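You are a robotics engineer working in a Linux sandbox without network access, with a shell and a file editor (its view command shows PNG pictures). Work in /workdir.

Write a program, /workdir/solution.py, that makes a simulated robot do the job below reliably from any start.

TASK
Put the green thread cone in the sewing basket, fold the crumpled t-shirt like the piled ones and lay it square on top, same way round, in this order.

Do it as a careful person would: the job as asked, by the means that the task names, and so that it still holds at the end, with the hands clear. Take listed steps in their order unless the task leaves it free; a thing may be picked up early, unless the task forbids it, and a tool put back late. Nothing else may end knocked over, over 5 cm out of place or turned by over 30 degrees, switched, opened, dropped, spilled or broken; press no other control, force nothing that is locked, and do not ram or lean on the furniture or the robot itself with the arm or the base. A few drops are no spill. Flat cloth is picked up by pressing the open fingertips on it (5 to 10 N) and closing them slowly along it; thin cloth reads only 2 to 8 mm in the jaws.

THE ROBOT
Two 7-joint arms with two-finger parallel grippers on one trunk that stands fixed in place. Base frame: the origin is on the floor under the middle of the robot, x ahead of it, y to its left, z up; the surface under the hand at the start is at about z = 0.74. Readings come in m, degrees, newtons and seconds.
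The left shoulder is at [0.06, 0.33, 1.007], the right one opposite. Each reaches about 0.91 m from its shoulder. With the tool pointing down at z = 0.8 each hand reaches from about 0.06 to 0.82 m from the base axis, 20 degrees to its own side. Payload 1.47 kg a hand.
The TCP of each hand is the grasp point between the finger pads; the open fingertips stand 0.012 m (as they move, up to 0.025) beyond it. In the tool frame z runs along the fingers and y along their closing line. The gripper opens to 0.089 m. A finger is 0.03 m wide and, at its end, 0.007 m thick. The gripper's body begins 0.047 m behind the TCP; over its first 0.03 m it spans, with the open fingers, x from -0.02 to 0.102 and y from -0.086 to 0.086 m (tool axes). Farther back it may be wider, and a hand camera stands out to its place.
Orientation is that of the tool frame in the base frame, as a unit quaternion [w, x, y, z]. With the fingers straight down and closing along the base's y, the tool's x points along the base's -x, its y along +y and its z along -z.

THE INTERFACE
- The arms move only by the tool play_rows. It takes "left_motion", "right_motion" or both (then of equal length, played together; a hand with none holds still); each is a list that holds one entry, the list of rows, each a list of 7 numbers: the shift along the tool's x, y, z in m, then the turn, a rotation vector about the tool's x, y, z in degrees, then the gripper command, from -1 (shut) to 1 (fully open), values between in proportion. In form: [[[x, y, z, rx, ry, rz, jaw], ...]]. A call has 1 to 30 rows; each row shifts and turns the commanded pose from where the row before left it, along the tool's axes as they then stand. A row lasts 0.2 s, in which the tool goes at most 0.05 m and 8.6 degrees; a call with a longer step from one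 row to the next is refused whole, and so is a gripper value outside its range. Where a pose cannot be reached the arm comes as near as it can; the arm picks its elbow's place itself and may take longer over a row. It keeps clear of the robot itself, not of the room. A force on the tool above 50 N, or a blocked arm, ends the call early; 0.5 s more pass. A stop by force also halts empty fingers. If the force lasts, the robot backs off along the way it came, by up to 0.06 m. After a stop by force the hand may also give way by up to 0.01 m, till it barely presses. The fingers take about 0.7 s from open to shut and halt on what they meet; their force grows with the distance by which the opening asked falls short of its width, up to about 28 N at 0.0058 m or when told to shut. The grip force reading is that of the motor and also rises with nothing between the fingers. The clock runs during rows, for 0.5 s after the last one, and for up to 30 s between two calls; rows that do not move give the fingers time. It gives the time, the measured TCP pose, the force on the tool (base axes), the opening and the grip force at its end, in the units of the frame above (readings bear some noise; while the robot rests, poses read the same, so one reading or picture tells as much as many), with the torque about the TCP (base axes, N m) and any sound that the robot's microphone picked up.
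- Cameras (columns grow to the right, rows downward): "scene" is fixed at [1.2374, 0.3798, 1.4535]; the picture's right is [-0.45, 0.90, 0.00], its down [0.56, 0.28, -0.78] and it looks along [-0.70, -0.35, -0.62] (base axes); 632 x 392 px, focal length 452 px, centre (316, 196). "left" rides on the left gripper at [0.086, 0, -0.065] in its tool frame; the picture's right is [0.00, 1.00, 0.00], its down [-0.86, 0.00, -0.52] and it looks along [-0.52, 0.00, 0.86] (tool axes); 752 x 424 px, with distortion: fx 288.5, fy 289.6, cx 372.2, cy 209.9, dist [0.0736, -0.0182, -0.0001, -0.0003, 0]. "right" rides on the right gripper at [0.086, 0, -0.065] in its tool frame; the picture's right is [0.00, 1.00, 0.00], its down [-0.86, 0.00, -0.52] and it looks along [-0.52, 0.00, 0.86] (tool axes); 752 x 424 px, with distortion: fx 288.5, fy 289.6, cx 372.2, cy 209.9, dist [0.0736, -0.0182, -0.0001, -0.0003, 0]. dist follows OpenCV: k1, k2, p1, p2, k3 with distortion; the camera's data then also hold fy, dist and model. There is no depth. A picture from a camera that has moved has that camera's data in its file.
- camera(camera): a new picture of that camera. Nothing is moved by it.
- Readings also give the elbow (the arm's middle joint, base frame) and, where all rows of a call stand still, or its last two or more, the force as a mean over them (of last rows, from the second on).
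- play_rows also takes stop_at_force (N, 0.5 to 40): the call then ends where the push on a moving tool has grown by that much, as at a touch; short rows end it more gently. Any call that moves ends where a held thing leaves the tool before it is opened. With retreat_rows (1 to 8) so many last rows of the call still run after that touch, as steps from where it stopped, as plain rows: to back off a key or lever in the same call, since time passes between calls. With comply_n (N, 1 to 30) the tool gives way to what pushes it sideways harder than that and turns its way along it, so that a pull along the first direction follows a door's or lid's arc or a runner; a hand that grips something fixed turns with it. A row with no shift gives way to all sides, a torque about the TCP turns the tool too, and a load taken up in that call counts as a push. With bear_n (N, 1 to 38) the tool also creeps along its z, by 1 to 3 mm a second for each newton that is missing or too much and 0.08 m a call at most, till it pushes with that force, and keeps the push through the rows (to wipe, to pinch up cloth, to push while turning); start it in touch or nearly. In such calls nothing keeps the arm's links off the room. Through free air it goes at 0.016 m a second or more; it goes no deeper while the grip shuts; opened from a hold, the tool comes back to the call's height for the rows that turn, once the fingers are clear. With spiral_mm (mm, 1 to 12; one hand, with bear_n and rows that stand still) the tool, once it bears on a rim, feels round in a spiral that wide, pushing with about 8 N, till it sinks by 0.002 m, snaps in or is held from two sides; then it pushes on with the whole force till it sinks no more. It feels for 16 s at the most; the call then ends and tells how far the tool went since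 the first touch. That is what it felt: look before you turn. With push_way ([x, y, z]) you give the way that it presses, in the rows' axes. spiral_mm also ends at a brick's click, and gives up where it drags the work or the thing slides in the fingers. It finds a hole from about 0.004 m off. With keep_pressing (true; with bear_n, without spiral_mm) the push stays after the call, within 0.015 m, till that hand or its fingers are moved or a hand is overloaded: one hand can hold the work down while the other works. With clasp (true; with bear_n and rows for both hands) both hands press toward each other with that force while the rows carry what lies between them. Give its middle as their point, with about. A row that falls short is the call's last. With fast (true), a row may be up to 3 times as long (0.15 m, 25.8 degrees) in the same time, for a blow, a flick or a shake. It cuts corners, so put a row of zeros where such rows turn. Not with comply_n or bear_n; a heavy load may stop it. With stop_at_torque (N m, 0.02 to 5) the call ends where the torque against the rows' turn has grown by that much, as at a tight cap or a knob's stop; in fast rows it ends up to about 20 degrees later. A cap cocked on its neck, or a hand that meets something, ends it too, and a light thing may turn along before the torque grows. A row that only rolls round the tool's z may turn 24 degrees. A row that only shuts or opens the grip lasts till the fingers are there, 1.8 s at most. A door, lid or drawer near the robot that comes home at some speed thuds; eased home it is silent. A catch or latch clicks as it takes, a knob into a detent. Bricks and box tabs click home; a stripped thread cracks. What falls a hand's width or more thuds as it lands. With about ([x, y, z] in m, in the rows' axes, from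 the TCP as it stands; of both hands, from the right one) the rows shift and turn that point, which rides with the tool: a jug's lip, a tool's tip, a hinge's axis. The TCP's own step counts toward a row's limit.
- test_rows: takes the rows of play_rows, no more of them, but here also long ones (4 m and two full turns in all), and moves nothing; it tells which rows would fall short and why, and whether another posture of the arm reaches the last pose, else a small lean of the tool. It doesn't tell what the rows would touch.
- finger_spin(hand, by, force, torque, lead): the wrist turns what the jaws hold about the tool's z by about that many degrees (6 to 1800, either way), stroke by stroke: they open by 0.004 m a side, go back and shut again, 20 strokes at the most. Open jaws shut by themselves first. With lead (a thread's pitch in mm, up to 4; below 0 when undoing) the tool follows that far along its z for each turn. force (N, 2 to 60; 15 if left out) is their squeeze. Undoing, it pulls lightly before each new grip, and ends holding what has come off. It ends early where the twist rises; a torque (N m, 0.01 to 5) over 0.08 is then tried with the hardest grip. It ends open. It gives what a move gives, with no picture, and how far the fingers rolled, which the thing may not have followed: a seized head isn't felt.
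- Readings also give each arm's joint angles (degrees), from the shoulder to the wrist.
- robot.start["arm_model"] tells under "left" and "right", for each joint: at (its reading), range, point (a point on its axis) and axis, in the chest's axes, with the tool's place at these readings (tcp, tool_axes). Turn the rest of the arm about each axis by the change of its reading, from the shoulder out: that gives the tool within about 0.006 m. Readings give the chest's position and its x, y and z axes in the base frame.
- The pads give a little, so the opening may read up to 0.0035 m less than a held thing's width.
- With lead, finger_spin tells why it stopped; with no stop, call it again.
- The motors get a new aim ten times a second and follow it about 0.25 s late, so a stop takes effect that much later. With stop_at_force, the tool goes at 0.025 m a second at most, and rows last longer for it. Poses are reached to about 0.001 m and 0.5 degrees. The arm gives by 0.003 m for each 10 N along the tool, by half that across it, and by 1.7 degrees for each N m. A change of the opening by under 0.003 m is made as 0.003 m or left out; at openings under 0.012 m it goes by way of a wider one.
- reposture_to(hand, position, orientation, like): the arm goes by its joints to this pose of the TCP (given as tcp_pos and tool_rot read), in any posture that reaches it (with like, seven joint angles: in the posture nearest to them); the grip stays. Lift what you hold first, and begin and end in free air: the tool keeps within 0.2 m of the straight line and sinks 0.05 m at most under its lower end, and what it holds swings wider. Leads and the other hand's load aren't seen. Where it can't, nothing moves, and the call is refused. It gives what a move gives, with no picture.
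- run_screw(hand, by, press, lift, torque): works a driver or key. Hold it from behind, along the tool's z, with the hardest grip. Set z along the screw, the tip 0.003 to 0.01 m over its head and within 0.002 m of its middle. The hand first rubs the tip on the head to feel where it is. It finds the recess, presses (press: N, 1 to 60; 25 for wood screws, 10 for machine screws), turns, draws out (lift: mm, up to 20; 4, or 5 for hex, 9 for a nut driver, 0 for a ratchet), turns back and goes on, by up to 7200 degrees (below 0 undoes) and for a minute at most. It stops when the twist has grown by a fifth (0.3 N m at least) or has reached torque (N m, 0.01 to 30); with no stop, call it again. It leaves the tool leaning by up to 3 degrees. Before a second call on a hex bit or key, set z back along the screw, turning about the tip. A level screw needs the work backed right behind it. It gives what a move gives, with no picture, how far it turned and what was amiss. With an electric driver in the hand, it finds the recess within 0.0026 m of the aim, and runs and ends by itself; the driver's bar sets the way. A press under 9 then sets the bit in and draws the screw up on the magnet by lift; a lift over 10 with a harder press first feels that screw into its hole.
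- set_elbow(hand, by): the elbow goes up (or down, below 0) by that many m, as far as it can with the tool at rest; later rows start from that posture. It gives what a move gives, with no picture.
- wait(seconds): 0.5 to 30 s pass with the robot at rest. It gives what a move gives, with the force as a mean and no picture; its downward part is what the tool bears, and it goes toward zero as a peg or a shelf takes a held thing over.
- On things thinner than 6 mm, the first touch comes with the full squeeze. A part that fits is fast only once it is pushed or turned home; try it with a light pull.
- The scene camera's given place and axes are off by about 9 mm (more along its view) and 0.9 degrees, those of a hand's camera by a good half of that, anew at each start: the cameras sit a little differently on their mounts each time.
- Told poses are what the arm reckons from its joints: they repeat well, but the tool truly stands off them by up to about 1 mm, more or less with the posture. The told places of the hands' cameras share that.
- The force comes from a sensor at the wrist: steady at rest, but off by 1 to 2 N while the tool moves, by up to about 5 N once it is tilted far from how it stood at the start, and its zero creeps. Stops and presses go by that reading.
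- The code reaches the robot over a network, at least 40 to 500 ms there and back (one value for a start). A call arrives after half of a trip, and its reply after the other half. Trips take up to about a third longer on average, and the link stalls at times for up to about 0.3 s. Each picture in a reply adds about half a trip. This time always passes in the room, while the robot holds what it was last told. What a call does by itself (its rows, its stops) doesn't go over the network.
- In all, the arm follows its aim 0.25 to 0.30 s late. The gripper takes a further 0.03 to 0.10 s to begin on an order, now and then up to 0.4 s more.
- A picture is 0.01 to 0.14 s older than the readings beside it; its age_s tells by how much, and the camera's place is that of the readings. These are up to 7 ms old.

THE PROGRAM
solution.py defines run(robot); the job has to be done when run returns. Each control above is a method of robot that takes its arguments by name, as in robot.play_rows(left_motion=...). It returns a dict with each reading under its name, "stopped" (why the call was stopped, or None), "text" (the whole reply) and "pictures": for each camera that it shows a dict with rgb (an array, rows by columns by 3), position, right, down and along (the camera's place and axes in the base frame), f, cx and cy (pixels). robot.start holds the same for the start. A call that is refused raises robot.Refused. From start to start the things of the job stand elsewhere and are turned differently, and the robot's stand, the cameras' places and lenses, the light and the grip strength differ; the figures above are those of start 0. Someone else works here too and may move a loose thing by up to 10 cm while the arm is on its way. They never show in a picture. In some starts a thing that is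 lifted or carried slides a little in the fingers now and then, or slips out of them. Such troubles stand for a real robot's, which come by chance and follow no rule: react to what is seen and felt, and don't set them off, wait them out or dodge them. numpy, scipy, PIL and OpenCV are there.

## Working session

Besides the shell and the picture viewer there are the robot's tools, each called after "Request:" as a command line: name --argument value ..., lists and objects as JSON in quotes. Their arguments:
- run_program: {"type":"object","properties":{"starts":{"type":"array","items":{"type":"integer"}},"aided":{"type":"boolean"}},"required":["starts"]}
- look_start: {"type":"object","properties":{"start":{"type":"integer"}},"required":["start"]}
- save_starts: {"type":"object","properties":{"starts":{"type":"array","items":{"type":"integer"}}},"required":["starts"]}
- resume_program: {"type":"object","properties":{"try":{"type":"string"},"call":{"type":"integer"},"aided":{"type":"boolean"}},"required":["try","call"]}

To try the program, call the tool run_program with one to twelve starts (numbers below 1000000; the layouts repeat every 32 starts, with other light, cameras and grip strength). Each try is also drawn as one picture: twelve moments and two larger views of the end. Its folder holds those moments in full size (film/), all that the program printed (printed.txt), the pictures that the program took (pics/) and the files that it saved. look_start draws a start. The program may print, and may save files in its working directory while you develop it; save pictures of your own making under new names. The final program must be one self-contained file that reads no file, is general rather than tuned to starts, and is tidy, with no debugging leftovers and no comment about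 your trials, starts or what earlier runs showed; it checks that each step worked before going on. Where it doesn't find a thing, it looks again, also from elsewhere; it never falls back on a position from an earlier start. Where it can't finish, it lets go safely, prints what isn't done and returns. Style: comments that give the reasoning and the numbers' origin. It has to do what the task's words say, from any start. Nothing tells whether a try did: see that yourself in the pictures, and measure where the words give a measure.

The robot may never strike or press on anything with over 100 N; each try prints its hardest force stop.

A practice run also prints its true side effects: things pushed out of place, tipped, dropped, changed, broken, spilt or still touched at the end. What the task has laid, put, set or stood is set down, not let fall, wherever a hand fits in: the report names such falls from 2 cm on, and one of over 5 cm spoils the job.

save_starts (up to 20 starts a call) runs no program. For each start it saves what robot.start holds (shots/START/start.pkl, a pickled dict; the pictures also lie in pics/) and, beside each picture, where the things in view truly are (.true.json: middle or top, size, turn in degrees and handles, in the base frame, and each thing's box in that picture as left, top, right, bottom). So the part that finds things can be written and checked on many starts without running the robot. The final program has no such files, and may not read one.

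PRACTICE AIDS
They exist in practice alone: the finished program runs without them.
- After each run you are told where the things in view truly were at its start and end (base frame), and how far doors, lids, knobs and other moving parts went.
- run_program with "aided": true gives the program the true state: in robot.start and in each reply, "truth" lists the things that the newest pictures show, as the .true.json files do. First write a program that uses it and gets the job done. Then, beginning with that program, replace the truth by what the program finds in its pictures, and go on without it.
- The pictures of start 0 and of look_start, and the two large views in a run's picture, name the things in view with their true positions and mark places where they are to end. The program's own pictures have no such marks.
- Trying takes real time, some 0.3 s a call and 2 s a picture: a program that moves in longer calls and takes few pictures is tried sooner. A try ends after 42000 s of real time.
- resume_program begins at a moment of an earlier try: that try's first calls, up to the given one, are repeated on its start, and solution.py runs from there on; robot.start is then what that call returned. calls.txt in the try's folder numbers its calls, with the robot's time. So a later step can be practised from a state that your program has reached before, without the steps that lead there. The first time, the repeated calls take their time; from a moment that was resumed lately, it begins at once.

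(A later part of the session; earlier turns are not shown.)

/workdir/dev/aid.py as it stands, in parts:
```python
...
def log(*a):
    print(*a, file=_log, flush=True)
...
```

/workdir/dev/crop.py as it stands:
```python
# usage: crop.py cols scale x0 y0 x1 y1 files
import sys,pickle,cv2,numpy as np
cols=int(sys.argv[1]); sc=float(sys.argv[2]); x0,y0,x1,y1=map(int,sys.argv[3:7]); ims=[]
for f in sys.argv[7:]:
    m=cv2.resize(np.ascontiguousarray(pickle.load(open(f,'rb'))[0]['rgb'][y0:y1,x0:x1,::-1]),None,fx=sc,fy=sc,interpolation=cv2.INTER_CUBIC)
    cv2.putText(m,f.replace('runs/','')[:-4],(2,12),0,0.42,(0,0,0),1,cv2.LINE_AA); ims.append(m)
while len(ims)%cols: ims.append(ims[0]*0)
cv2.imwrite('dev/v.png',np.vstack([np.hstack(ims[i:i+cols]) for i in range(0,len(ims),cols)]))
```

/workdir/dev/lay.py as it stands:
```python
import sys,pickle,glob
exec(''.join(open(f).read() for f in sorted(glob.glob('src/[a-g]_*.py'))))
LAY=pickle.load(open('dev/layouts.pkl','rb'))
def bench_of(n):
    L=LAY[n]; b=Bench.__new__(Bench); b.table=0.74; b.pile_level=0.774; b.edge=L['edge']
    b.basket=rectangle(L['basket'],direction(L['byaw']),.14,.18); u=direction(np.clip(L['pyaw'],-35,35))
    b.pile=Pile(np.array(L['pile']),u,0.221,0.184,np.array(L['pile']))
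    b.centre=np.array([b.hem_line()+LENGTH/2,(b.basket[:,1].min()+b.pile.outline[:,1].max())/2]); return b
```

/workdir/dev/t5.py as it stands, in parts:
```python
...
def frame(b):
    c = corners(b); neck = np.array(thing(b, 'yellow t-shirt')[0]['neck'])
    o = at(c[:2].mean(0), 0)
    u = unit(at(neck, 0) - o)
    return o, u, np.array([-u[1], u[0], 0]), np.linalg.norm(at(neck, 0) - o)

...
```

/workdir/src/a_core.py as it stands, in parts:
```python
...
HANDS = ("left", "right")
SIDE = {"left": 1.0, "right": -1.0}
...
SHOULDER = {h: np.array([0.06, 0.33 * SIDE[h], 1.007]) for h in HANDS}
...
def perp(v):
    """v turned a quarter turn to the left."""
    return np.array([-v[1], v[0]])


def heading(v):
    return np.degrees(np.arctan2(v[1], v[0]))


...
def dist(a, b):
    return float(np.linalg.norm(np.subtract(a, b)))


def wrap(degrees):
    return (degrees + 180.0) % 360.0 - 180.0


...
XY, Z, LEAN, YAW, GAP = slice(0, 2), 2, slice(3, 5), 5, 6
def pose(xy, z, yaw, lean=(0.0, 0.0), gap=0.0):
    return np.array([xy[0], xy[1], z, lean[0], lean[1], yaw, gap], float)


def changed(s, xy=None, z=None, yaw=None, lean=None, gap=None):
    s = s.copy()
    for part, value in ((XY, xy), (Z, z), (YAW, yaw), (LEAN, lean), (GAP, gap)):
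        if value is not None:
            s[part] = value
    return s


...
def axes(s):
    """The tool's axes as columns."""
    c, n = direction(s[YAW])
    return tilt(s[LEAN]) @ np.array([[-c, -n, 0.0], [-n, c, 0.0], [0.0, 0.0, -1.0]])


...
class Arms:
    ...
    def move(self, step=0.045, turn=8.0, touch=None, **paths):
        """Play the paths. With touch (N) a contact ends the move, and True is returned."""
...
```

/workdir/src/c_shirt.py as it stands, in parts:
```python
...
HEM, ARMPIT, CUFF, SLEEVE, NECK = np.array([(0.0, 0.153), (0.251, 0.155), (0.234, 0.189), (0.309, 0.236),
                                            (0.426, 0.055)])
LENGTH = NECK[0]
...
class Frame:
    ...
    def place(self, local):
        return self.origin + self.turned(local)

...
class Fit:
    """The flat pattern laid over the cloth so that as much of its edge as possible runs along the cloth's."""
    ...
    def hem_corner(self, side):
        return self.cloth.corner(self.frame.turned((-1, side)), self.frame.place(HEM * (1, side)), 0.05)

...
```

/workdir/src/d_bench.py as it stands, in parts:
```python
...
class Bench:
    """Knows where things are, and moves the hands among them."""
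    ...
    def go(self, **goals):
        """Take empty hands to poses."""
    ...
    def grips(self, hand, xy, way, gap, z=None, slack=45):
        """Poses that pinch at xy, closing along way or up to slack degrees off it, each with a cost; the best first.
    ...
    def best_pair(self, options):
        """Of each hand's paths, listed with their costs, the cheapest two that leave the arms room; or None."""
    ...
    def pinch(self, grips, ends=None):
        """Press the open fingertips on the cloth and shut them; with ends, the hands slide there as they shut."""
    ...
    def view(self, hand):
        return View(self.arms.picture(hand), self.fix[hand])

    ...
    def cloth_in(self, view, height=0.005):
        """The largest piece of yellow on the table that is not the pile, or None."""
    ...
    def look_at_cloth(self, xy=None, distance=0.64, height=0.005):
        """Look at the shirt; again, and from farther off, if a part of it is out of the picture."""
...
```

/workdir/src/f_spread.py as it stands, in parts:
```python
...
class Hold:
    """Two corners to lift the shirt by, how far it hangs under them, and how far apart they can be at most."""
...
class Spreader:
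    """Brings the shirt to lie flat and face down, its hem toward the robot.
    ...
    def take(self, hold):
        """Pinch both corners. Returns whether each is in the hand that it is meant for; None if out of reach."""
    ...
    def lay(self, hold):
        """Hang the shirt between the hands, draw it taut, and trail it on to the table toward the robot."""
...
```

```bash
cd /workdir && cat > dev/x/lib2.py <<'EOF'

def edge_grips(bench, hand, xy, inward, gap=0.04, slack=0):
    found = []
    for cost, grip in bench.grips(hand, xy, inward, gap, slack=slack):
        closing = axes(grip)[:2, 1]
        opened = changed(grip, xy=grip[XY] - closing * np.sign(closing @ inward) * (gap / 2 - 0.002))
        found.append((cost, [opened, changed(grip, gap=0.0)]))
    return found

def both_views(bench):
    for h in HANDS: bench.view(h)

def take_hem(bench, bites, side_in=0.016):
    cloth = bench.cloth_in(bench.view("right")); fit = Fit(cloth)
    local = fit.frame.local(cloth.points)
    options = {}
    for h, side in (("left", -1), ("right", 1)) if abs(fit.frame.angle) > 90 else (("left", 1), ("right", -1)):
        facing = cloth.normals @ fit.frame.left * side
        v = np.median(local[(facing > 0.8) & (local[:, 0] > 0.005) & (local[:, 0] < 0.05), 1]) - side * side_in
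        u = np.median(local[(abs(local[:, 1] - v + side * 0.005) < 0.012) & (local[:, 0] < 0.05), 0])
        options[h] = edge_grips(bench, h, fit.frame.place((u + bites[h], v)), fit.frame.up)
        log('   HEM', h, fit.frame.place((u, v)).round(3))
    paths = bench.best_pair(options)[1]
    bench.pinch({h: p[0] for h, p in paths.items()}, {h: p[1] for h, p in paths.items()})
    both_views(bench)
EOF
cat dev/x/lib2.py - > dev/x/x4.py <<'EOF'

def experiment(bench, key):
    arms = bench.arms
    take_hem(bench, dict(left=0.012, right=0.018))
    arms.move(**{h: [changed(arms.at[h], z=arms.at[h][Z] + 0.04)] for h in HANDS})
    both_views(bench)
    release = bench.release
    def watched(*hands):
        both_views(bench); release(*hands)
    bench.release = watched
    Spreader(bench).lay(Hold("hem", None, LENGTH, 2 * HEM[1]))
    cloth = bench.look_at_cloth(); fit = Fit(cloth)
    local = fit.frame.local(cloth.points); u = np.median(local[(abs(local[:, 1]) < 0.1) & (local[:, 0] < 0.06), 0])
    at = lambda h, du, z: pose(fit.frame.place((u + du, SIDE[h] * 0.085)), bench.table + z, 180 + fit.frame.angle + 90 * SIDE[h] * -1, (0, -8 * SIDE[h]))
    bench.go(**{h: at(h, 0.06, 0.03) for h in HANDS})
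    arms.move(step=0.012, **{h: [at(h, 0.06, 0.006), at(h, -0.005, 0.006)] for h in HANDS})
    both_views(bench)
    arms.move(step=0.012, **{h: [at(h, -0.035, 0.006), at(h, -0.04, 0.05)] for h in HANDS})
    bench.look_at_cloth()
EOF
python3 dev/xb.py dev/x/x4.py 012_start3:172 && python3 dev/xmock.py 012_start3:172
```

```text
Traceback (most recent call last):
  File "/workdir/dev/xmock.py", line 32, in <module>
    G['run'](Mock()); print(''.join(l[:150].rstrip()+'\n' for l in open('log.txt') if l[0]==' '))
    ~~~~~~~~^^^^^^^^
  File "solution.py", line 1541, in run
    try: experiment(bench,key)
         ~~~~~~~~~~^^^^^^^^^^^
  File "solution.py", line 1578, in experiment
    Spreader(bench).lay(Hold("hem", None, LENGTH, 2 * HEM[1]))
    ~~~~~~~~~~~~~~~~~~~^^^^^^^^^^^^^^^^^^^^^^^^^^^^^^^^^^^^^^^
  File "solution.py", line 1229, in lay
    bench.release(*HANDS)
    ~~~~~~~~~~~~~^^^^^^^^
  File "solution.py", line 1576, in watched
    both_views(bench); release(*hands)
    ~~~~~~~~~~^^^^^^^
  File "solution.py", line 1553, in both_views
    for h in HANDS: bench.view(h)
                    ~~~~~~~~~~^^^
  File "solution.py", line 829, in view
    return View(self.arms.picture(hand), self.fix[hand])
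                ~~~~~~~~~~~~~~~~~^^^^^^
  File "solution.py", line 217, in picture
    return self.robot.camera(camera=camera)["pictures"][camera]
           ~~~~~~~~~~~~~~~~~^^^^^^^^^^^^^^^
  File "solution.py", line 1489, in call
    pickle.dump((r['pictures'][k['camera']], self.truth, {a: b for a, b in r.items() if a != 'pictures'}, state()), open(fn + '.pkl', 'wb'))
    ~~~~~~~~~~~^^^^^^^^^^^^^^^^^^^^^^^^^^^^^^^^^^^^^^^^^^^^^^^^^^^^^^^^^^^^^^^^^^^^^^^^^^^^^^^^^^^^^^^^^^^^^^^^^^^^^^^^^^^^^^^^^^^^^^^^^^^^^
AttributeError: Can't get local object 'experiment.<locals>.watched'
```

```bash
cd /workdir && python3 - <<'EOF'
s=open('dev/x/x4.py').read()
s=s.replace("""    release = bench.release
    def watched(*hands):
        both_views(bench); release(*hands)
    bench.release = watched
""","""    release = Bench.release
    def watched(self, *hands):
        both_views(bench); release(self, *hands)
    Bench.release = watched
""").replace("90 * SIDE[h] * -1","90 * SIDE[h]").replace("180 + fit.frame.angle + 90","180 + wrap(2 * fit.frame.angle) / 2 + 90")
open('dev/x/x4.py','w').write(s)
EOF
python3 dev/xb.py dev/x/x4.py 012_start3:172 && python3 dev/xmock.py 012_start3:172
```

```text
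Not done: no way for the left and the right hand
   FIT score 0.77 hem 1 sleeves 1 area 0.102 angle 180 face_up None [0.633 0.013]
   HEM left [0.635 0.145]
   HEM right [ 0.634 -0.114]
   PAIR [14, 14] (17, [([0.0, 0.0, 270.0], [0.0, 0.0, 270.0]), ([-0.0, -0.0, 90.0], [-0.0, -0.0, 90.0])])
   FIT score 0.77 hem 1 sleeves 1 area 0.102 angle 180 face_up None [0.633 0.013]
   TROUBLE no way for the left and the right hand go experiment run
```

Request:
resume_program --try "012_start3" --call 172 --aided true

```text
start 3: the program ran to its end; ended at 354 s after 31 calls; force stops 0; side effects: none; picture: runs/016_start3/film.png
truly, at the start (base frame, m): green thread cone middle [0.373, -0.266, 0.783], turned 61.0 degrees; tee basket top [0.499, 0.402, 0.744], turned -120.0 degrees; yellow t-shirt middle [0.598, -0.012, 0.764], its own corners (two of the hem, then the upper outer ends) [[0.586, 0.017, 0.741], [0.577, -0.007, 0.741], [0.628, -0.057, 0.741], [0.515, -0.007, 0.747]], the middle of its top edge [0.658, -0.003, 0.75], 23% lying open; sewing basket middle [0.499, 0.402, 0.765], turned -120.0 degrees
truly, at the end (base frame, m): green thread cone middle [0.496, 0.407, 0.787], turned 136.0 degrees; tee basket top [0.5, 0.402, 0.744], turned -120.0 degrees; yellow t-shirt middle [0.56, -0.003, 0.749], its own corners (two of the hem, then the upper outer ends) [[0.357, -0.14, 0.751], [0.345, 0.124, 0.757], [0.686, 0.165, 0.744], [0.686, -0.132, 0.757]], the middle of its top edge [0.762, 0.008, 0.748], 76% lying open; sewing basket middle [0.5, 0.402, 0.765], turned -120.0 degrees
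```

```bash
cd /workdir; d=$(ls -d runs/*|tail -1); grep -v came $d/log.txt|cut -c1-200|head -14; ls $d/*.pkl | tr '\n' ' '; python3 dev/crop.py 4 2 265 230 485 400 $(ls $d/*both*.pkl); cp dev/v.png dev/v1.png; C=shirt H=125 W=130 python3 dev/mp.py 3 2.2 $(ls $d/*take*.pkl $d/*exper*.pkl); cat > dev/stack.py <<'EOF'
import cv2,numpy as np
a=cv2.imread('dev/v1.png');b=cv2.imread('dev/v.png')
w=max(a.shape[1],b.shape[1]);p=lambda m:np.pad(m,((0,0),(0,w-m.shape[1]),(0,0)))
cv2.imwrite('dev/v.png',np.vstack([p(a),p(b)]))
EOF
python3 dev/stack.py
```

```text
1 wait run:1533 t=303.0 r=1
resumed 012_start3:172
   FIT score 0.77 hem 1 sleeves 1 area 0.102 angle 180 face_up None [0.633 0.013]
   HEM left [0.635 0.145]
   HEM right [ 0.634 -0.114]
   PAIR [14, 14] (17, [([0.0, 0.0, 270.0], [0.0, 0.0, 270.0]), ([-0.0, -0.0, 90.0], [-0.0, -0.0, 90.0])])
4 play pinch:788 t=308.7 r=6 l[0.64  0.146 0.787] F[-0.1  0.  -0.1] w0.0400 j[  5  40  15  92 -13  50 115] r[ 0.635 -0.114  0.787] F[ 0.2 -0.6  0.7] w0.0400 j[ 20  40   1  91  -1  49 111]
5 play press:782 t=311.0 r=17 l[0.64  0.146 0.767] F[ 0.1 -0.5  2.2] w0.0400 j[  6  42  14  92 -13  48 115] r[ 0.634 -0.114  0.767] F[ 0.6 -0.7  2.9] w0.0400 j[ 20  42   1  91  -1  47 111]
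6 play pinch:795 t=312.8 r=18 l[0.622 0.146 0.768] F[0.7 0.  2.5] w0.0025 j[  6  39  15  97 -13  46 116] r[ 0.617 -0.114  0.768] F[ 0.6 -0.8  3.8] w0.0025 j[ 21  39   1  96  -1  45 112]
9 play experiment:1572 t=315.1 r=16 l[0.622 0.146 0.807] F[ 0.   0.  -0.1] w0.0020 j[  5  35  15  97 -11  50 115] r[ 0.616 -0.114  0.805] F[-0.1 -0.8  0.4] w0.0025 j[ 21  35   1  96  -1  50 112]
12 play lift:1207 t=317.2 r=13 l[0.622 0.135 0.896] F[-0.1  0.  -0.1] w0.0020 j[  6  29  16  91  -8  62 114] r[ 0.616 -0.103  0.893] F[ 0.2 -0.6  0.1] w0.0025 j[ 22  29   0  90   0  61 113]
13 play lay:1220 t=320.2 r=24 l[0.791 0.127 1.204] F[ 0.3  0.  -0.6] w0.0020 j[  3  33  18  54  -3  51 107] r[ 0.79  -0.126  1.202] F[-0.1 -1.3 -0.9] w0.0025 j[13 31  1 56 10 50 99]
14 play lay:1222 t=322.5 r=18 l[0.791 0.155 1.204] F[ 0.1 -2.2 -0.2] w0.0020 j[  0  31  19  58   0  50 104] r[ 0.791 -0.153  1.202] F[ 0.1  1.6 -1.2] w0.0025 j[10 29  2 59 12 49 95] 
   !! stopped in row 7 (left hand): the force on the tool changed by as much as was asked; the commanded pose now lies on the row's line, as far along as the tool got
runs/016_start3/002_take_hem.pkl runs/016_start3/007_both_views.pkl runs/016_start3/008_both_views.pkl runs/016_start3/010_both_views.pkl runs/016_start3/011_both_views.pkl runs/016_start3/016_both_views.pkl runs/016_start3/017_both_views.pkl runs/016_start3/022_experiment.pkl runs/016_start3/026_both_views.pkl runs/016_start3/027_both_views.pkl runs/016_start3/031_experiment.pkl 
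```

View /workdir/dev/v.png

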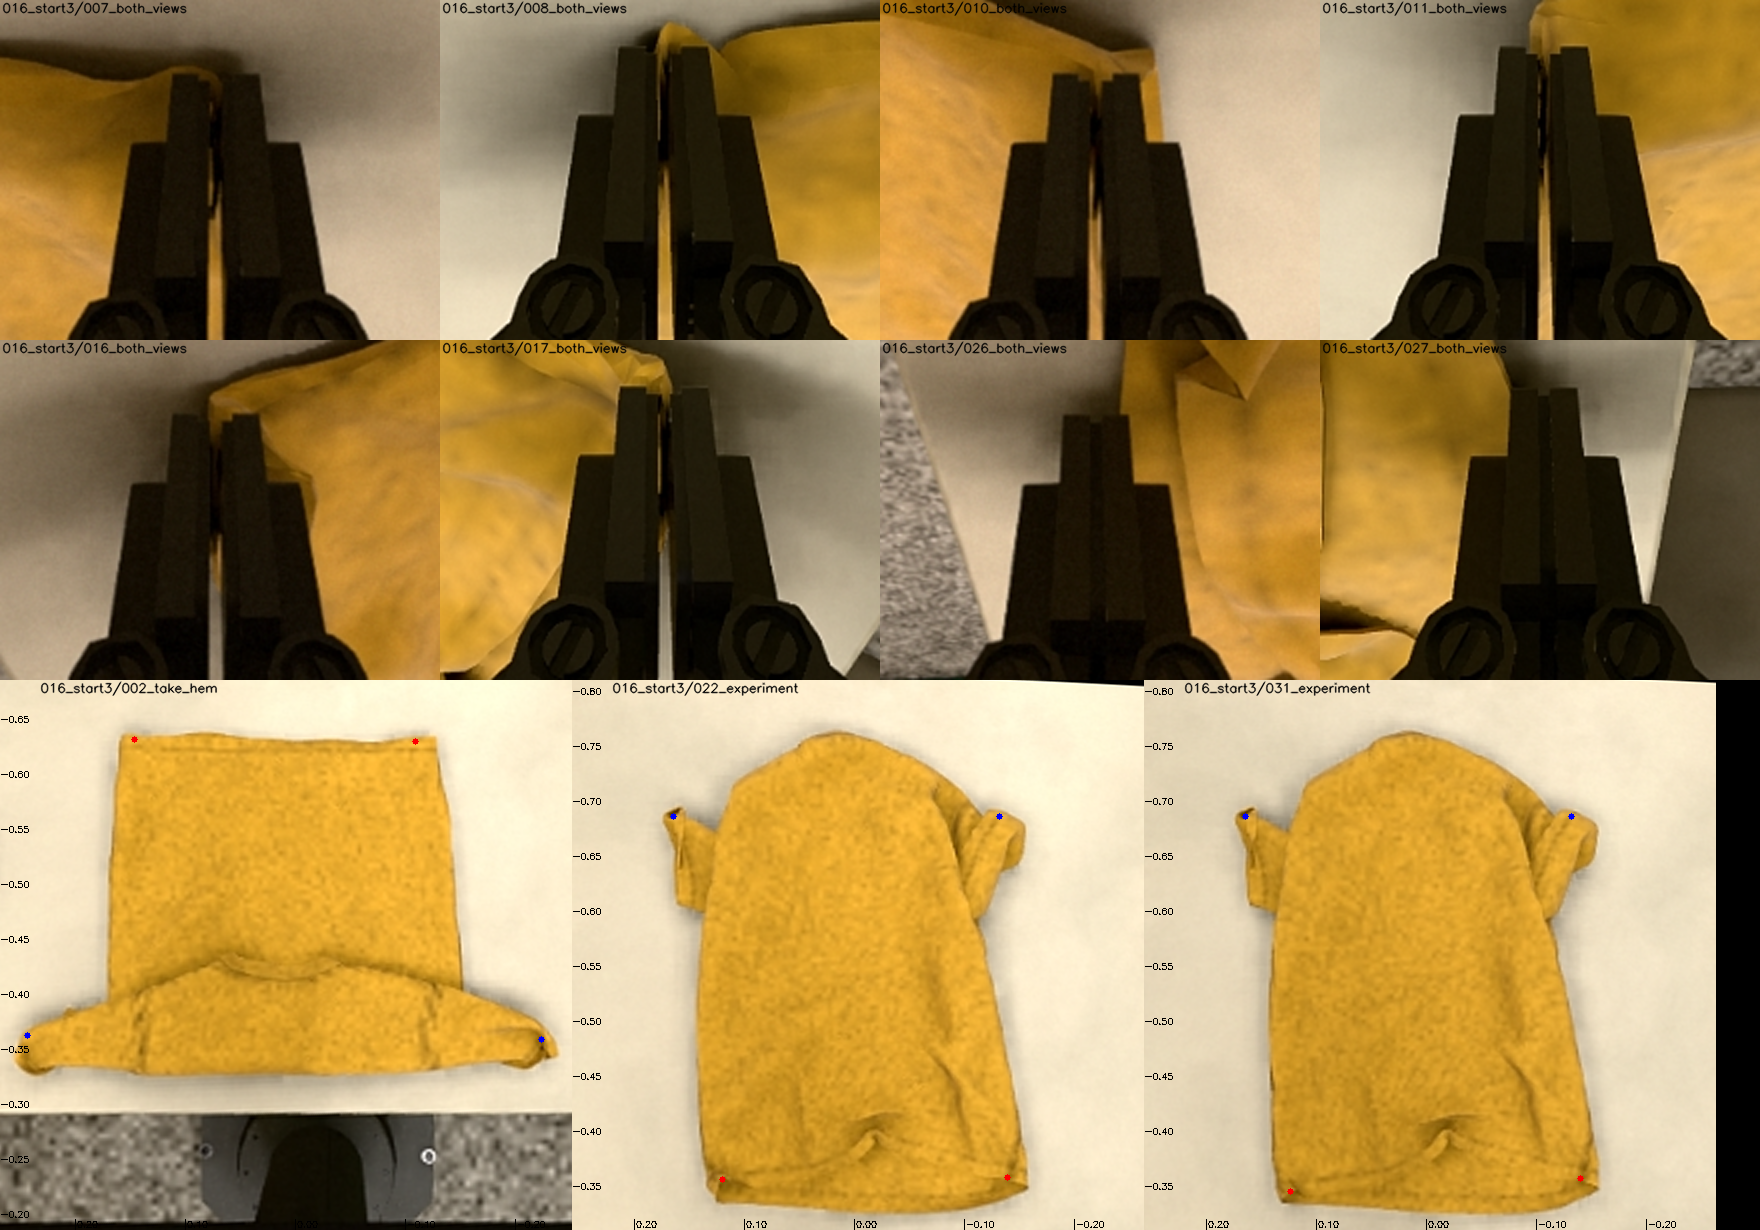

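```bash
cd /workdir && cat >> dev/x/lib2.py <<'EOF'

def take_hem_along(bench, overlap, inset=0.016, gap=0.045, press=0.0):
    cloth = bench.cloth_in(bench.view("right")); fit = Fit(cloth)
    local = fit.frame.local(cloth.points)
    options = {}
    for h, side in (("left", -1), ("right", 1)) if abs(fit.frame.angle) > 90 else (("left", 1), ("right", -1)):
        facing = cloth.normals @ fit.frame.left * side
        v = np.median(local[(facing > 0.8) & (local[:, 0] > 0.005) & (local[:, 0] < 0.05), 1]) - side * inset
        u = np.median(local[(abs(local[:, 1] - v + side * 0.005) < 0.012) & (local[:, 0] < 0.05), 0])
        options[h] = [(c, [changed(s, z=s[Z] - press)]) for c, s in bench.grips(h, fit.frame.place((u + overlap[h] - 0.015, v)), fit.frame.left, gap, slack=0)]
        log('   HEM', h, fit.frame.place((u, v)).round(3))
    paths = bench.best_pair(options)[1]
    bench.pinch({h: p[0] for h, p in paths.items()})

def brush(bench, fit, z, across=0.085):
    arms = bench.arms
    local = fit.frame.local(fit.cloth.points); u = np.median(local[(abs(local[:, 1]) < 0.1) & (local[:, 0] < 0.06), 0])
    at = lambda h, du, z: pose(fit.frame.place((u + du, SIDE[h] * across)), bench.table + z, 180 + wrap(2 * fit.frame.angle) / 2 + 90 * SIDE[h], (0, -5 * SIDE[h]))
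    bench.go(**{h: at(h, 0.055, 0.03) for h in HANDS})
    arms.move(step=0.012, **{h: [at(h, 0.055, z), at(h, 0.005, z)] for h in HANDS})
    both_views(bench)
    arms.move(step=0.012, **{h: [at(h, -0.03, z), at(h, -0.035, 0.05)] for h in HANDS})
EOF
cat dev/x/lib2.py - > dev/x/x5.py <<'EOF'

def experiment(bench, key):
    arms = bench.arms
    take_hem_along(bench, dict(left=0.008, right=0.011), press=0.001)
    Spreader(bench).lay(Hold("hem", None, LENGTH, 2 * HEM[1]))
    cloth = bench.look_at_cloth(); fit = Fit(cloth)
EOF
python3 dev/xb.py dev/x/x5.py 012_start3:172 && python3 dev/xmock.py 012_start3:172 | head -5
```

```text
   FIT score 0.77 hem 1 sleeves 1 area 0.102 angle 180 face_up None [0.633 0.013]
   HEM left [0.635 0.145]
   HEM right [ 0.634 -0.114]
   PAIR [7, 7] (6, [([0.0, -0.0, 180.0], [0.0, -0.0, 180.0]), ([0.0, -0.0, 180.0], [0.0, -0.0, 180.0])])
   FIT score 0.77 hem 1 sleeves 1 area 0.102 angle 180 face_up None [0.633 0.013]
```

Request:
resume_program --try "012_start3" --call 172 --aided true

```text
start 3: the program ran to its end; ended at 330 s after 15 calls; force stops 0; side effects: none; picture: runs/017_start3/film.png
truly, at the start (base frame, m): green thread cone middle [0.373, -0.266, 0.783], turned 61.0 degrees; tee basket top [0.499, 0.402, 0.744], turned -120.0 degrees; yellow t-shirt middle [0.598, -0.012, 0.764], its own corners (two of the hem, then the upper outer ends) [[0.586, 0.017, 0.741], [0.577, -0.007, 0.741], [0.628, -0.057, 0.741], [0.515, -0.007, 0.747]], the middle of its top edge [0.658, -0.003, 0.75], 23% lying open; sewing basket middle [0.499, 0.402, 0.765], turned -120.0 degrees
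truly, at the end (base frame, m): green thread cone middle [0.496, 0.407, 0.787], turned 136.0 degrees; tee basket top [0.5, 0.402, 0.744], turned -120.0 degrees; yellow t-shirt middle [0.527, -0.004, 0.746], its own corners (two of the hem, then the upper outer ends) [[0.338, -0.13, 0.766], [0.353, 0.139, 0.755], [0.652, 0.192, 0.748], [0.663, -0.156, 0.756]], the middle of its top edge [0.724, -0.005, 0.747], 84% lying open; sewing basket middle [0.5, 0.402, 0.765], turned -120.0 degrees
```

```bash
cd /workdir; d=$(ls -d runs/*|tail -1); grep -v came $d/log.txt|cut -c1-200|grep "pinch\|lay\|TROU"; C=shirt H=125 W=130 python3 dev/mp.py 1 2.2 $(ls $d/*exper*.pkl)
```

```text
4 play pinch:788 t=308.0 r=4 l[0.64  0.146 0.786] F[ 0.   0.2 -0.2] w0.0445 j[  6  40  14  92 -12  50  25] r[ 0.637 -0.114  0.784] F[-0.2 -0.8  0.6] w0.0452 j[18 40  4 90 -3 49 23]
5 play press:782 t=310.3 r=12 l[0.64  0.146 0.766] F[0.2 0.5 1.8] w0.0445 j[  6  42  14  92 -12  48  25] r[ 0.638 -0.114  0.766] F[ 0.3 -0.8  2.8] w0.0452 j[18 42  4 90 -3 47 23]
6 play pinch:795 t=311.6 r=9 l[0.64  0.143 0.767] F[ 0.  -2.2  3.5] w0.0027 j[  7  42  14  92 -12  47  25] r[ 0.638 -0.112  0.767] F[0.4 1.6 4.1] w0.0032 j[18 42  4 90 -3 47 23]
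7 play lift:1207 t=313.4 r=13 l[0.64  0.135 0.896] F[ 0.  -0.4 -0.2] w0.0027 j[  5  32  17  86 -10  64  25] r[ 0.638 -0.104  0.895] F[ 0.1 -0.4  0.3] w0.0032 j[18 33  4 83 -2 64 23]
8 play lay:1220 t=316.1 r=18 l[0.79  0.127 1.204] F[ 0.2 -0.1  0. ] w0.0027 j[ 3 32 19 55 -3 50 17] r[ 0.79  -0.126  1.203] F[-0.1 -0.5 -1.1] w0.0032 j[10 31  6 56  6 50 12]
9 play lay:1222 t=317.8 r=8 l[0.79  0.139 1.203] F[ 0.  -2.4 -0.4] w0.0027 j[ 1 31 19 57 -2 50 15] r[ 0.79  -0.138  1.203] F[ 0.   1.6 -0.7] w0.0032 j[ 8 30  7 57  7 50 10] 
10 play lay:1227 t=322.6 r=35 l[0.346 0.131 0.78 ] F[ 0.2 -2.1  0.4] w0.0027 j[-30  -8  68 166 -12   2  51] r[ 0.345 -0.129  0.78 ] F[0.5 1.3 0.3] w0.0032 j[-23  -6  56 165 -33   3  65]
11 play release:806 t=324.8 r=13 l[0.332 0.133 0.887] F[-0.1  0.1 -0.2] w0.0300 j[ 12 -33  30 162  13  34  32] r[ 0.331 -0.131  0.888] F[-0.1 -0.7 -0.5] w0.0300 j[ 20 -31  22 162   5  34  36]
13 play go_alone:712 t=327.9 r=2 l[0.422 0.382 1.066] F[ 0.1  0.  -0.2] w0.0887 j[ -8 -22   0 123   0  79  17] r[ 0.433 -0.034  1.28 ] F[-0.1 -0.9 -0.2] w0.0887 j[ 13 -10  28  82  -8  85  40]
```

View /workdir/dev/v.png

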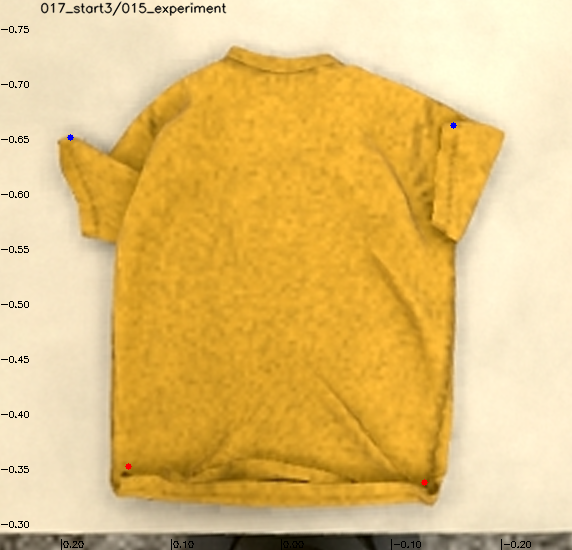

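```bash
cd /workdir && cat dev/x/lib2.py - > dev/x/x6.py <<'EOF'

def experiment(bench, key):
    arms = bench.arms
    cloth = bench.cloth_in(bench.view("right")); fit = Fit(cloth)
    sp = Spreader(bench); hold = Hold("hem", [fit.hem_corner(side) for side in (1, -1)], LENGTH, 2 * HEM[1], None)
    sp.take(hold); sp.lay(hold)
    cloth = bench.look_at_cloth(); fit = Fit(cloth)
    brush(bench, fit, 0.006, 0.10)
    cloth = bench.look_at_cloth(); fit = Fit(cloth)
EOF
python3 dev/xb.py dev/x/x6.py 012_start3:172
```

```text
(no output)
```

Request:
resume_program --try "012_start3" --call 172 --aided true

```text
start 3: the program ran to its end; ended at 348 s after 27 calls; force stops 0; side effects: none; picture: runs/018_start3/film.png
truly, at the start (base frame, m): green thread cone middle [0.373, -0.266, 0.783], turned 61.0 degrees; tee basket top [0.499, 0.402, 0.744], turned -120.0 degrees; yellow t-shirt middle [0.598, -0.012, 0.764], its own corners (two of the hem, then the upper outer ends) [[0.586, 0.017, 0.741], [0.577, -0.007, 0.741], [0.628, -0.057, 0.741], [0.515, -0.007, 0.747]], the middle of its top edge [0.658, -0.003, 0.75], 23% lying open; sewing basket middle [0.499, 0.402, 0.765], turned -120.0 degrees
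truly, at the end (base frame, m): green thread cone middle [0.496, 0.407, 0.787], turned 136.0 degrees; tee basket top [0.5, 0.402, 0.744], turned -120.0 degrees; yellow t-shirt middle [0.479, -0.001, 0.745], its own corners (two of the hem, then the upper outer ends) [[0.276, -0.123, 0.733], [0.271, 0.116, 0.734], [0.571, 0.207, 0.741], [0.552, -0.184, 0.743]], the middle of its top edge [0.676, 0.0, 0.742], 82% lying open; sewing basket middle [0.5, 0.402, 0.765], turned -120.0 degrees
```

```bash
cd /workdir; d=$(ls -d runs/*|tail -1); grep -v came $d/log.txt|cut -c1-200|grep "brush\|TROU"; python3 dev/crop.py 2 1.4 175 130 575 400 $(ls $d/*both*.pkl); cp dev/v.png dev/v1.png; C=shirt H=125 W=130 python3 dev/mp.py 2 2.15 $(ls $d/*exper*.pkl | tail -2); python3 dev/stack.py
```

```text
17 play brush:1586 t=335.7 r=5 l[0.392 0.106 0.795] F[0.  0.  0.1] w0.0000 j[  5   5  28 146   4  28 120] r[ 0.397 -0.1    0.795] F[ 0.2 -0.6  0.7] w0.0000 j[ 22   6  12 144   7  28 115]
18 play brush:1587 t=337.9 r=13 l[0.342 0.106 0.771] F[-0.1  0.2  0.2] w0.0000 j[  8   3  30 154   7  20 123] r[ 0.347 -0.101  0.771] F[ 0.2 -0.7  0.7] w0.0000 j[ 24   4  14 153   9  21 117]
21 play brush:1589 t=340.6 r=13 l[0.302 0.104 0.815] F[-0.1  0.2 -0.1] w0.0000 j[ 13 -13  31 159  21  31 118] r[ 0.307 -0.102  0.815] F[ 0.2 -1.   0.5] w0.0000 j[ 26 -11  16 158  14  30 118]
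```

View /workdir/dev/v.png

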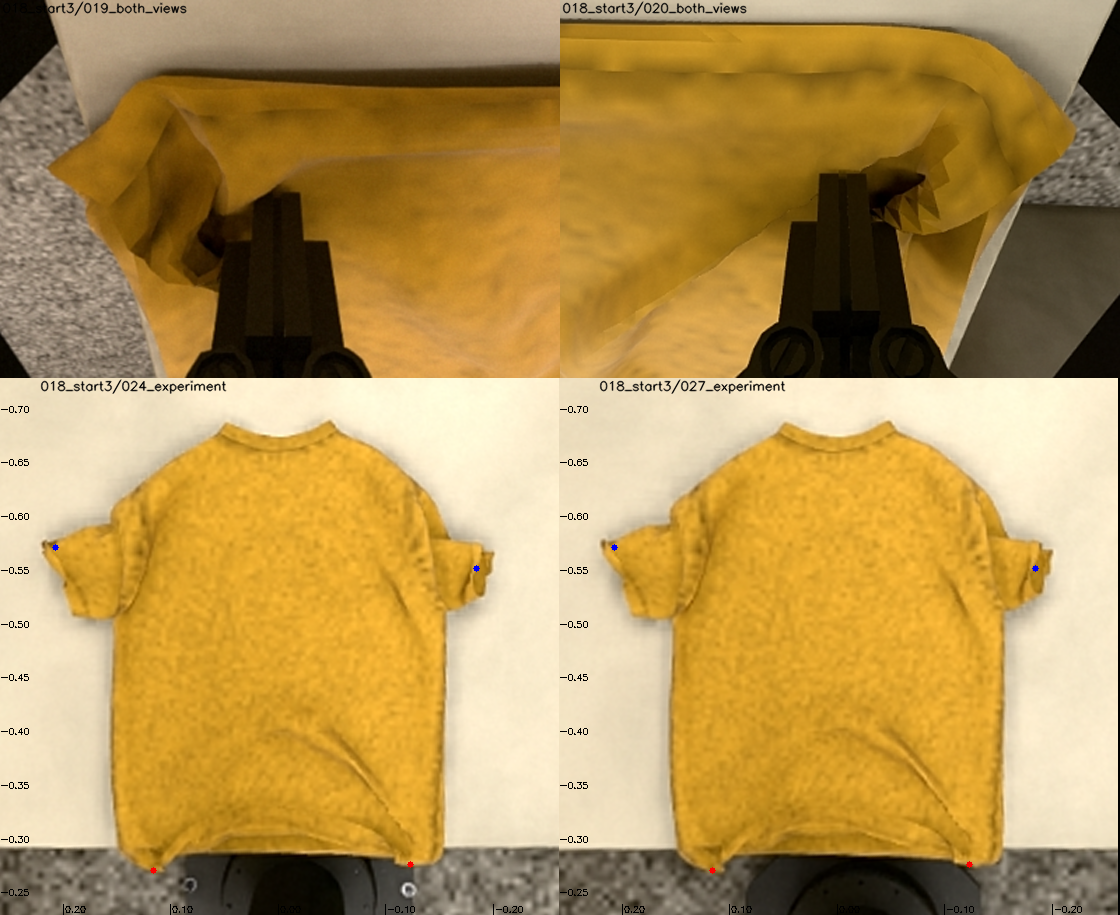

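```bash
cd /workdir && cat > dev/truth.py <<'EOF'
import glob,json,pickle,re,numpy as np
T={}
def note(n,things,first=True):
    for t in things:
        if t['name']=='folded yellow t-shirt': T.setdefault(n,{}).setdefault('top' if t['centre'][2]>0.76 else 'low',(t['centre'][:2],t['yaw']))
        elif t['name'] in('sewing basket','green thread cone','yellow t-shirt'): T.setdefault(n,{}).setdefault(t['name'],(t['centre'][:2],t.get('yaw')))
for d in glob.glob('shots/*'):
    n=int(d.split('/')[1])%32
    for f in glob.glob(d+'/**/*.true.json',recursive=True):
        j=json.load(open(f)); note(n,j if isinstance(j,list) else j.get('things',j.get('truth',[])))
for d in sorted(glob.glob('runs/*')):
    n=int(d.split('start')[1])%32
    try: L=open(d+'/log.txt').read()
    except: continue
    if 'resumed' in L: continue
    for f in sorted(glob.glob(d+'/*.pkl'))[:12]:
        p=pickle.load(open(f,'rb'))
        if p[1]: note(n,p[1])
    m=re.search(r"'edge': ([\d.]+)",L)
    if m: T[n]['edge']=float(m.group(1))
pickle.dump(T,open('dev/truth.pkl','wb'))
if __name__=='__main__':
    for n in sorted(T): print(n,T[n].get('edge'),T[n].get('top'),T[n].get('low'))
EOF
python3 dev/truth.py
```

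```text
0 0.34 ([0.732, -0.452], -111.0) ([0.738, -0.459], -113.0)
1 0.192 ([0.466, -0.429], -68.0) ([0.479, -0.431], -70.0)
2 None ([0.597, -0.295], -107.0) ([0.604, -0.305], -110.0)
3 0.29 ([0.671, -0.396], -100.0) ([0.68, -0.41], -102.0)
4 0.192 ([0.565, -0.485], -92.0) ([0.575, -0.496], -95.0)
5 None None None
6 None ([0.573, -0.43], -87.0) ([0.586, -0.436], -90.0)
7 0.196 ([0.462, -0.333], -77.0) ([0.476, -0.331], -79.0)
8 None ([0.554, -0.288], -68.0) ([0.566, -0.291], -70.0)
9 None ([0.372, -0.43], -55.0) ([0.384, -0.434], -58.0)
10 0.248 ([0.604, -0.355], -106.0) ([0.611, -0.365], -109.0)
11 None ([0.45, -0.304], -112.0) ([0.455, -0.311], -114.0)
12 None ([0.402, -0.501], -79.0) ([0.415, -0.5], -82.0)
13 0.194 ([0.549, -0.405], -112.0) ([0.555, -0.411], -115.0)
14 None None None
15 None None None
16 0.188 ([0.334, -0.401], -92.0) ([0.345, -0.412], -94.0)
17 None ([0.552, -0.363], -96.0) ([0.561, -0.378], -99.0)
18 None None None
19 None ([0.548, -0.544], -93.0) None
20 None ([0.492, -0.503], -87.0) ([0.505, -0.508], -89.0)
21 0.39 ([0.655, -0.534], -96.0) ([0.665, -0.549], -98.0)
22 0.292 ([0.668, -0.588], -116.0) ([0.673, -0.594], -118.0)
23 None ([0.539, -0.305], -91.0) ([0.549, -0.314], -93.0)
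24 None None None
25 None ([0.479, -0.493], -98.0) ([0.488, -0.508], -101.0)
26 0.392 ([0.657, -0.168], -79.0) ([0.671, -0.167], -81.0)
27 0.244 ([0.535, -0.22], -87.0) ([0.547, -0.226], -90.0)
28 None ([0.525, -0.468], -60.0) ([0.537, -0.473], -63.0)
29 None ([0.644, -0.253], -101.0) ([0.652, -0.266], -104.0)
30 None ([0.548, -0.289], -67.0) ([0.561, -0.292], -69.0)
31 None ([0.64, -0.271], -85.0) None
```

```bash
cd /workdir && python3 - <<'EOF'
import pickle,numpy as np
L=pickle.load(open('dev/layouts.pkl','rb')); T=pickle.load(open('dev/truth.pkl','rb'))
for n in range(32):
    t=T.get(n,{})
    if 'top' in t: L[n]['pile']=np.array(t['top'][0]); L[n]['pyaw']=t['top'][1]+90
    if 'edge' in t: L[n]['edge']=t['edge']
    if 'sewing basket' in t: L[n]['basket']=np.array(t['sewing basket'][0]); L[n]['byaw']=t['sewing basket'][1]
pickle.dump(L,open('dev/layouts.pkl','wb'))
EOF
cat > dev/e5.py <<'EOF'
exec(open('dev/lay.py').read())
rows=[]
for n in range(32):
    b=bench_of(n); p=b.pile; left=perp(p.up); S=SHOULDER['left'][:2]
    FL=p.centre+0.08*p.up+0.06*left; NL=p.centre-0.09*p.up+0.06*left; NR=NL-0.12*left
    need=next((d for d in np.arange(0,0.5,0.01) if dist(FL+d*left,S)<0.88),9)
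    rows.append((dist(FL,S),'%2d edge %.2f pile %s %3.0f FL %.2f NL %.2f NR-right %.2f lateral %.2f -> %s gap to edge %.2f'%(n,b.edge,p.centre.round(2),heading(p.up),dist(FL,S),dist(NL,S),dist(NR,SHOULDER['right'][:2]),need,(p.centre+min(need,0.5)*left).round(2),(p.outline+min(need,.5)*left)[:,0].min()-b.edge)))
for r in sorted(rows): print(r[1])
EOF
python3 dev/e5.py
```

```text
27 edge 0.24 pile [ 0.54 -0.22]   3 FL 0.74 NL 0.63 NR-right 0.39 lateral 0.00 -> [ 0.54 -0.22] gap to edge 0.18
 9 edge 0.19 pile [ 0.37 -0.43]  35 FL 0.75 NL 0.79 NR-right 0.34 lateral 0.00 -> [ 0.37 -0.43] gap to edge 0.04
 7 edge 0.20 pile [ 0.46 -0.33]  13 FL 0.75 NL 0.69 NR-right 0.34 lateral 0.00 -> [ 0.46 -0.33] gap to edge 0.14
30 edge 0.29 pile [ 0.55 -0.29]  23 FL 0.76 NL 0.71 NR-right 0.43 lateral 0.00 -> [ 0.55 -0.29] gap to edge 0.12
16 edge 0.19 pile [ 0.33 -0.4 ]  -2 FL 0.76 NL 0.69 NR-right 0.22 lateral 0.00 -> [ 0.33 -0.4 ] gap to edge 0.03
 8 edge 0.26 pile [ 0.55 -0.29]  22 FL 0.76 NL 0.71 NR-right 0.44 lateral 0.00 -> [ 0.55 -0.29] gap to edge 0.15
11 edge 0.21 pile [ 0.45 -0.3 ] -22 FL 0.78 NL 0.64 NR-right 0.28 lateral 0.00 -> [ 0.45 -0.3 ] gap to edge 0.11
26 edge 0.39 pile [ 0.66 -0.17]  11 FL 0.79 NL 0.67 NR-right 0.53 lateral 0.00 -> [ 0.66 -0.17] gap to edge 0.14
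15 edge 0.20 pile [ 0.45 -0.43]  35 FL 0.79 NL 0.82 NR-right 0.41 lateral 0.00 -> [ 0.45 -0.43] gap to edge 0.11
23 edge 0.20 pile [ 0.54 -0.3 ]  -1 FL 0.80 NL 0.69 NR-right 0.39 lateral 0.00 -> [ 0.54 -0.3 ] gap to edge 0.23
 1 edge 0.19 pile [ 0.47 -0.43]  22 FL 0.81 NL 0.80 NR-right 0.39 lateral 0.00 -> [ 0.47 -0.43] gap to edge 0.14
31 edge 0.28 pile [ 0.64 -0.27]   5 FL 0.84 NL 0.73 NR-right 0.50 lateral 0.00 -> [ 0.64 -0.27] gap to edge 0.24
12 edge 0.19 pile [ 0.4 -0.5]  11 FL 0.86 NL 0.83 NR-right 0.36 lateral 0.00 -> [ 0.4 -0.5] gap to edge 0.09
29 edge 0.29 pile [ 0.64 -0.25] -11 FL 0.86 NL 0.72 NR-right 0.49 lateral 0.00 -> [ 0.64 -0.25] gap to edge 0.22
17 edge 0.20 pile [ 0.55 -0.36]  -6 FL 0.86 NL 0.75 NR-right 0.40 lateral 0.00 -> [ 0.55 -0.36] gap to edge 0.23
 2 edge 0.36 pile [ 0.6 -0.3] -17 FL 0.86 NL 0.72 NR-right 0.43 lateral 0.00 -> [ 0.6 -0.3] gap to edge 0.10
28 edge 0.24 pile [ 0.52 -0.47]  30 FL 0.87 NL 0.87 NR-right 0.48 lateral 0.00 -> [ 0.52 -0.47] gap to edge 0.14
 5 edge 0.25 pile [ 0.53 -0.43]   0 FL 0.89 NL 0.80 NR-right 0.41 lateral 0.02 -> [ 0.53 -0.41] gap to edge 0.16
10 edge 0.25 pile [ 0.6  -0.36] -16 FL 0.91 NL 0.77 NR-right 0.44 lateral 0.07 -> [ 0.62 -0.29] gap to edge 0.24
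 6 edge 0.23 pile [ 0.57 -0.43]   3 FL 0.91 NL 0.82 NR-right 0.46 lateral 0.05 -> [ 0.57 -0.38] gap to edge 0.23
13 edge 0.19 pile [ 0.55 -0.4 ] -22 FL 0.92 NL 0.77 NR-right 0.40 lateral 0.10 -> [ 0.59 -0.31] gap to edge 0.26
20 edge 0.28 pile [ 0.49 -0.5 ]   3 FL 0.92 NL 0.85 NR-right 0.42 lateral 0.05 -> [ 0.49 -0.45] gap to edge 0.09
25 edge 0.16 pile [ 0.48 -0.49]  -8 FL 0.93 NL 0.82 NR-right 0.38 lateral 0.07 -> [ 0.49 -0.42] gap to edge 0.20
 4 edge 0.19 pile [ 0.56 -0.48]  -2 FL 0.96 NL 0.86 NR-right 0.46 lateral 0.11 -> [ 0.57 -0.38] gap to edge 0.26
18 edge 0.32 pile [ 0.57 -0.52]  10 FL 0.97 NL 0.90 NR-right 0.51 lateral 0.10 -> [ 0.55 -0.42] gap to edge 0.11
 3 edge 0.29 pile [ 0.67 -0.4 ] -10 FL 0.98 NL 0.84 NR-right 0.52 lateral 0.20 -> [ 0.71 -0.2 ] gap to edge 0.29
14 edge 0.40 pile [ 0.6  -0.48]   0 FL 0.98 NL 0.88 NR-right 0.50 lateral 0.14 -> [ 0.6  -0.34] gap to edge 0.09
19 edge 0.23 pile [ 0.55 -0.54]  -3 FL 1.00 NL 0.90 NR-right 0.48 lateral 0.16 -> [ 0.56 -0.38] gap to edge 0.21
21 edge 0.39 pile [ 0.66 -0.53]  -6 FL 1.06 NL 0.95 NR-right 0.56 lateral 0.30 -> [ 0.69 -0.24] gap to edge 0.18
24 edge 0.38 pile [ 0.7  -0.45] -29 FL 1.07 NL 0.91 NR-right 0.55 lateral 9.00 -> [ 0.94 -0.02] gap to edge 0.42
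 0 edge 0.34 pile [ 0.73 -0.45] -21 FL 1.08 NL 0.92 NR-right 0.58 lateral 9.00 -> [0.91 0.01] gap to edge 0.44
22 edge 0.29 pile [ 0.67 -0.59] -26 FL 1.14 NL 0.99 NR-right 0.57 lateral 9.00 -> [ 0.89 -0.14] gap to edge 0.46
```

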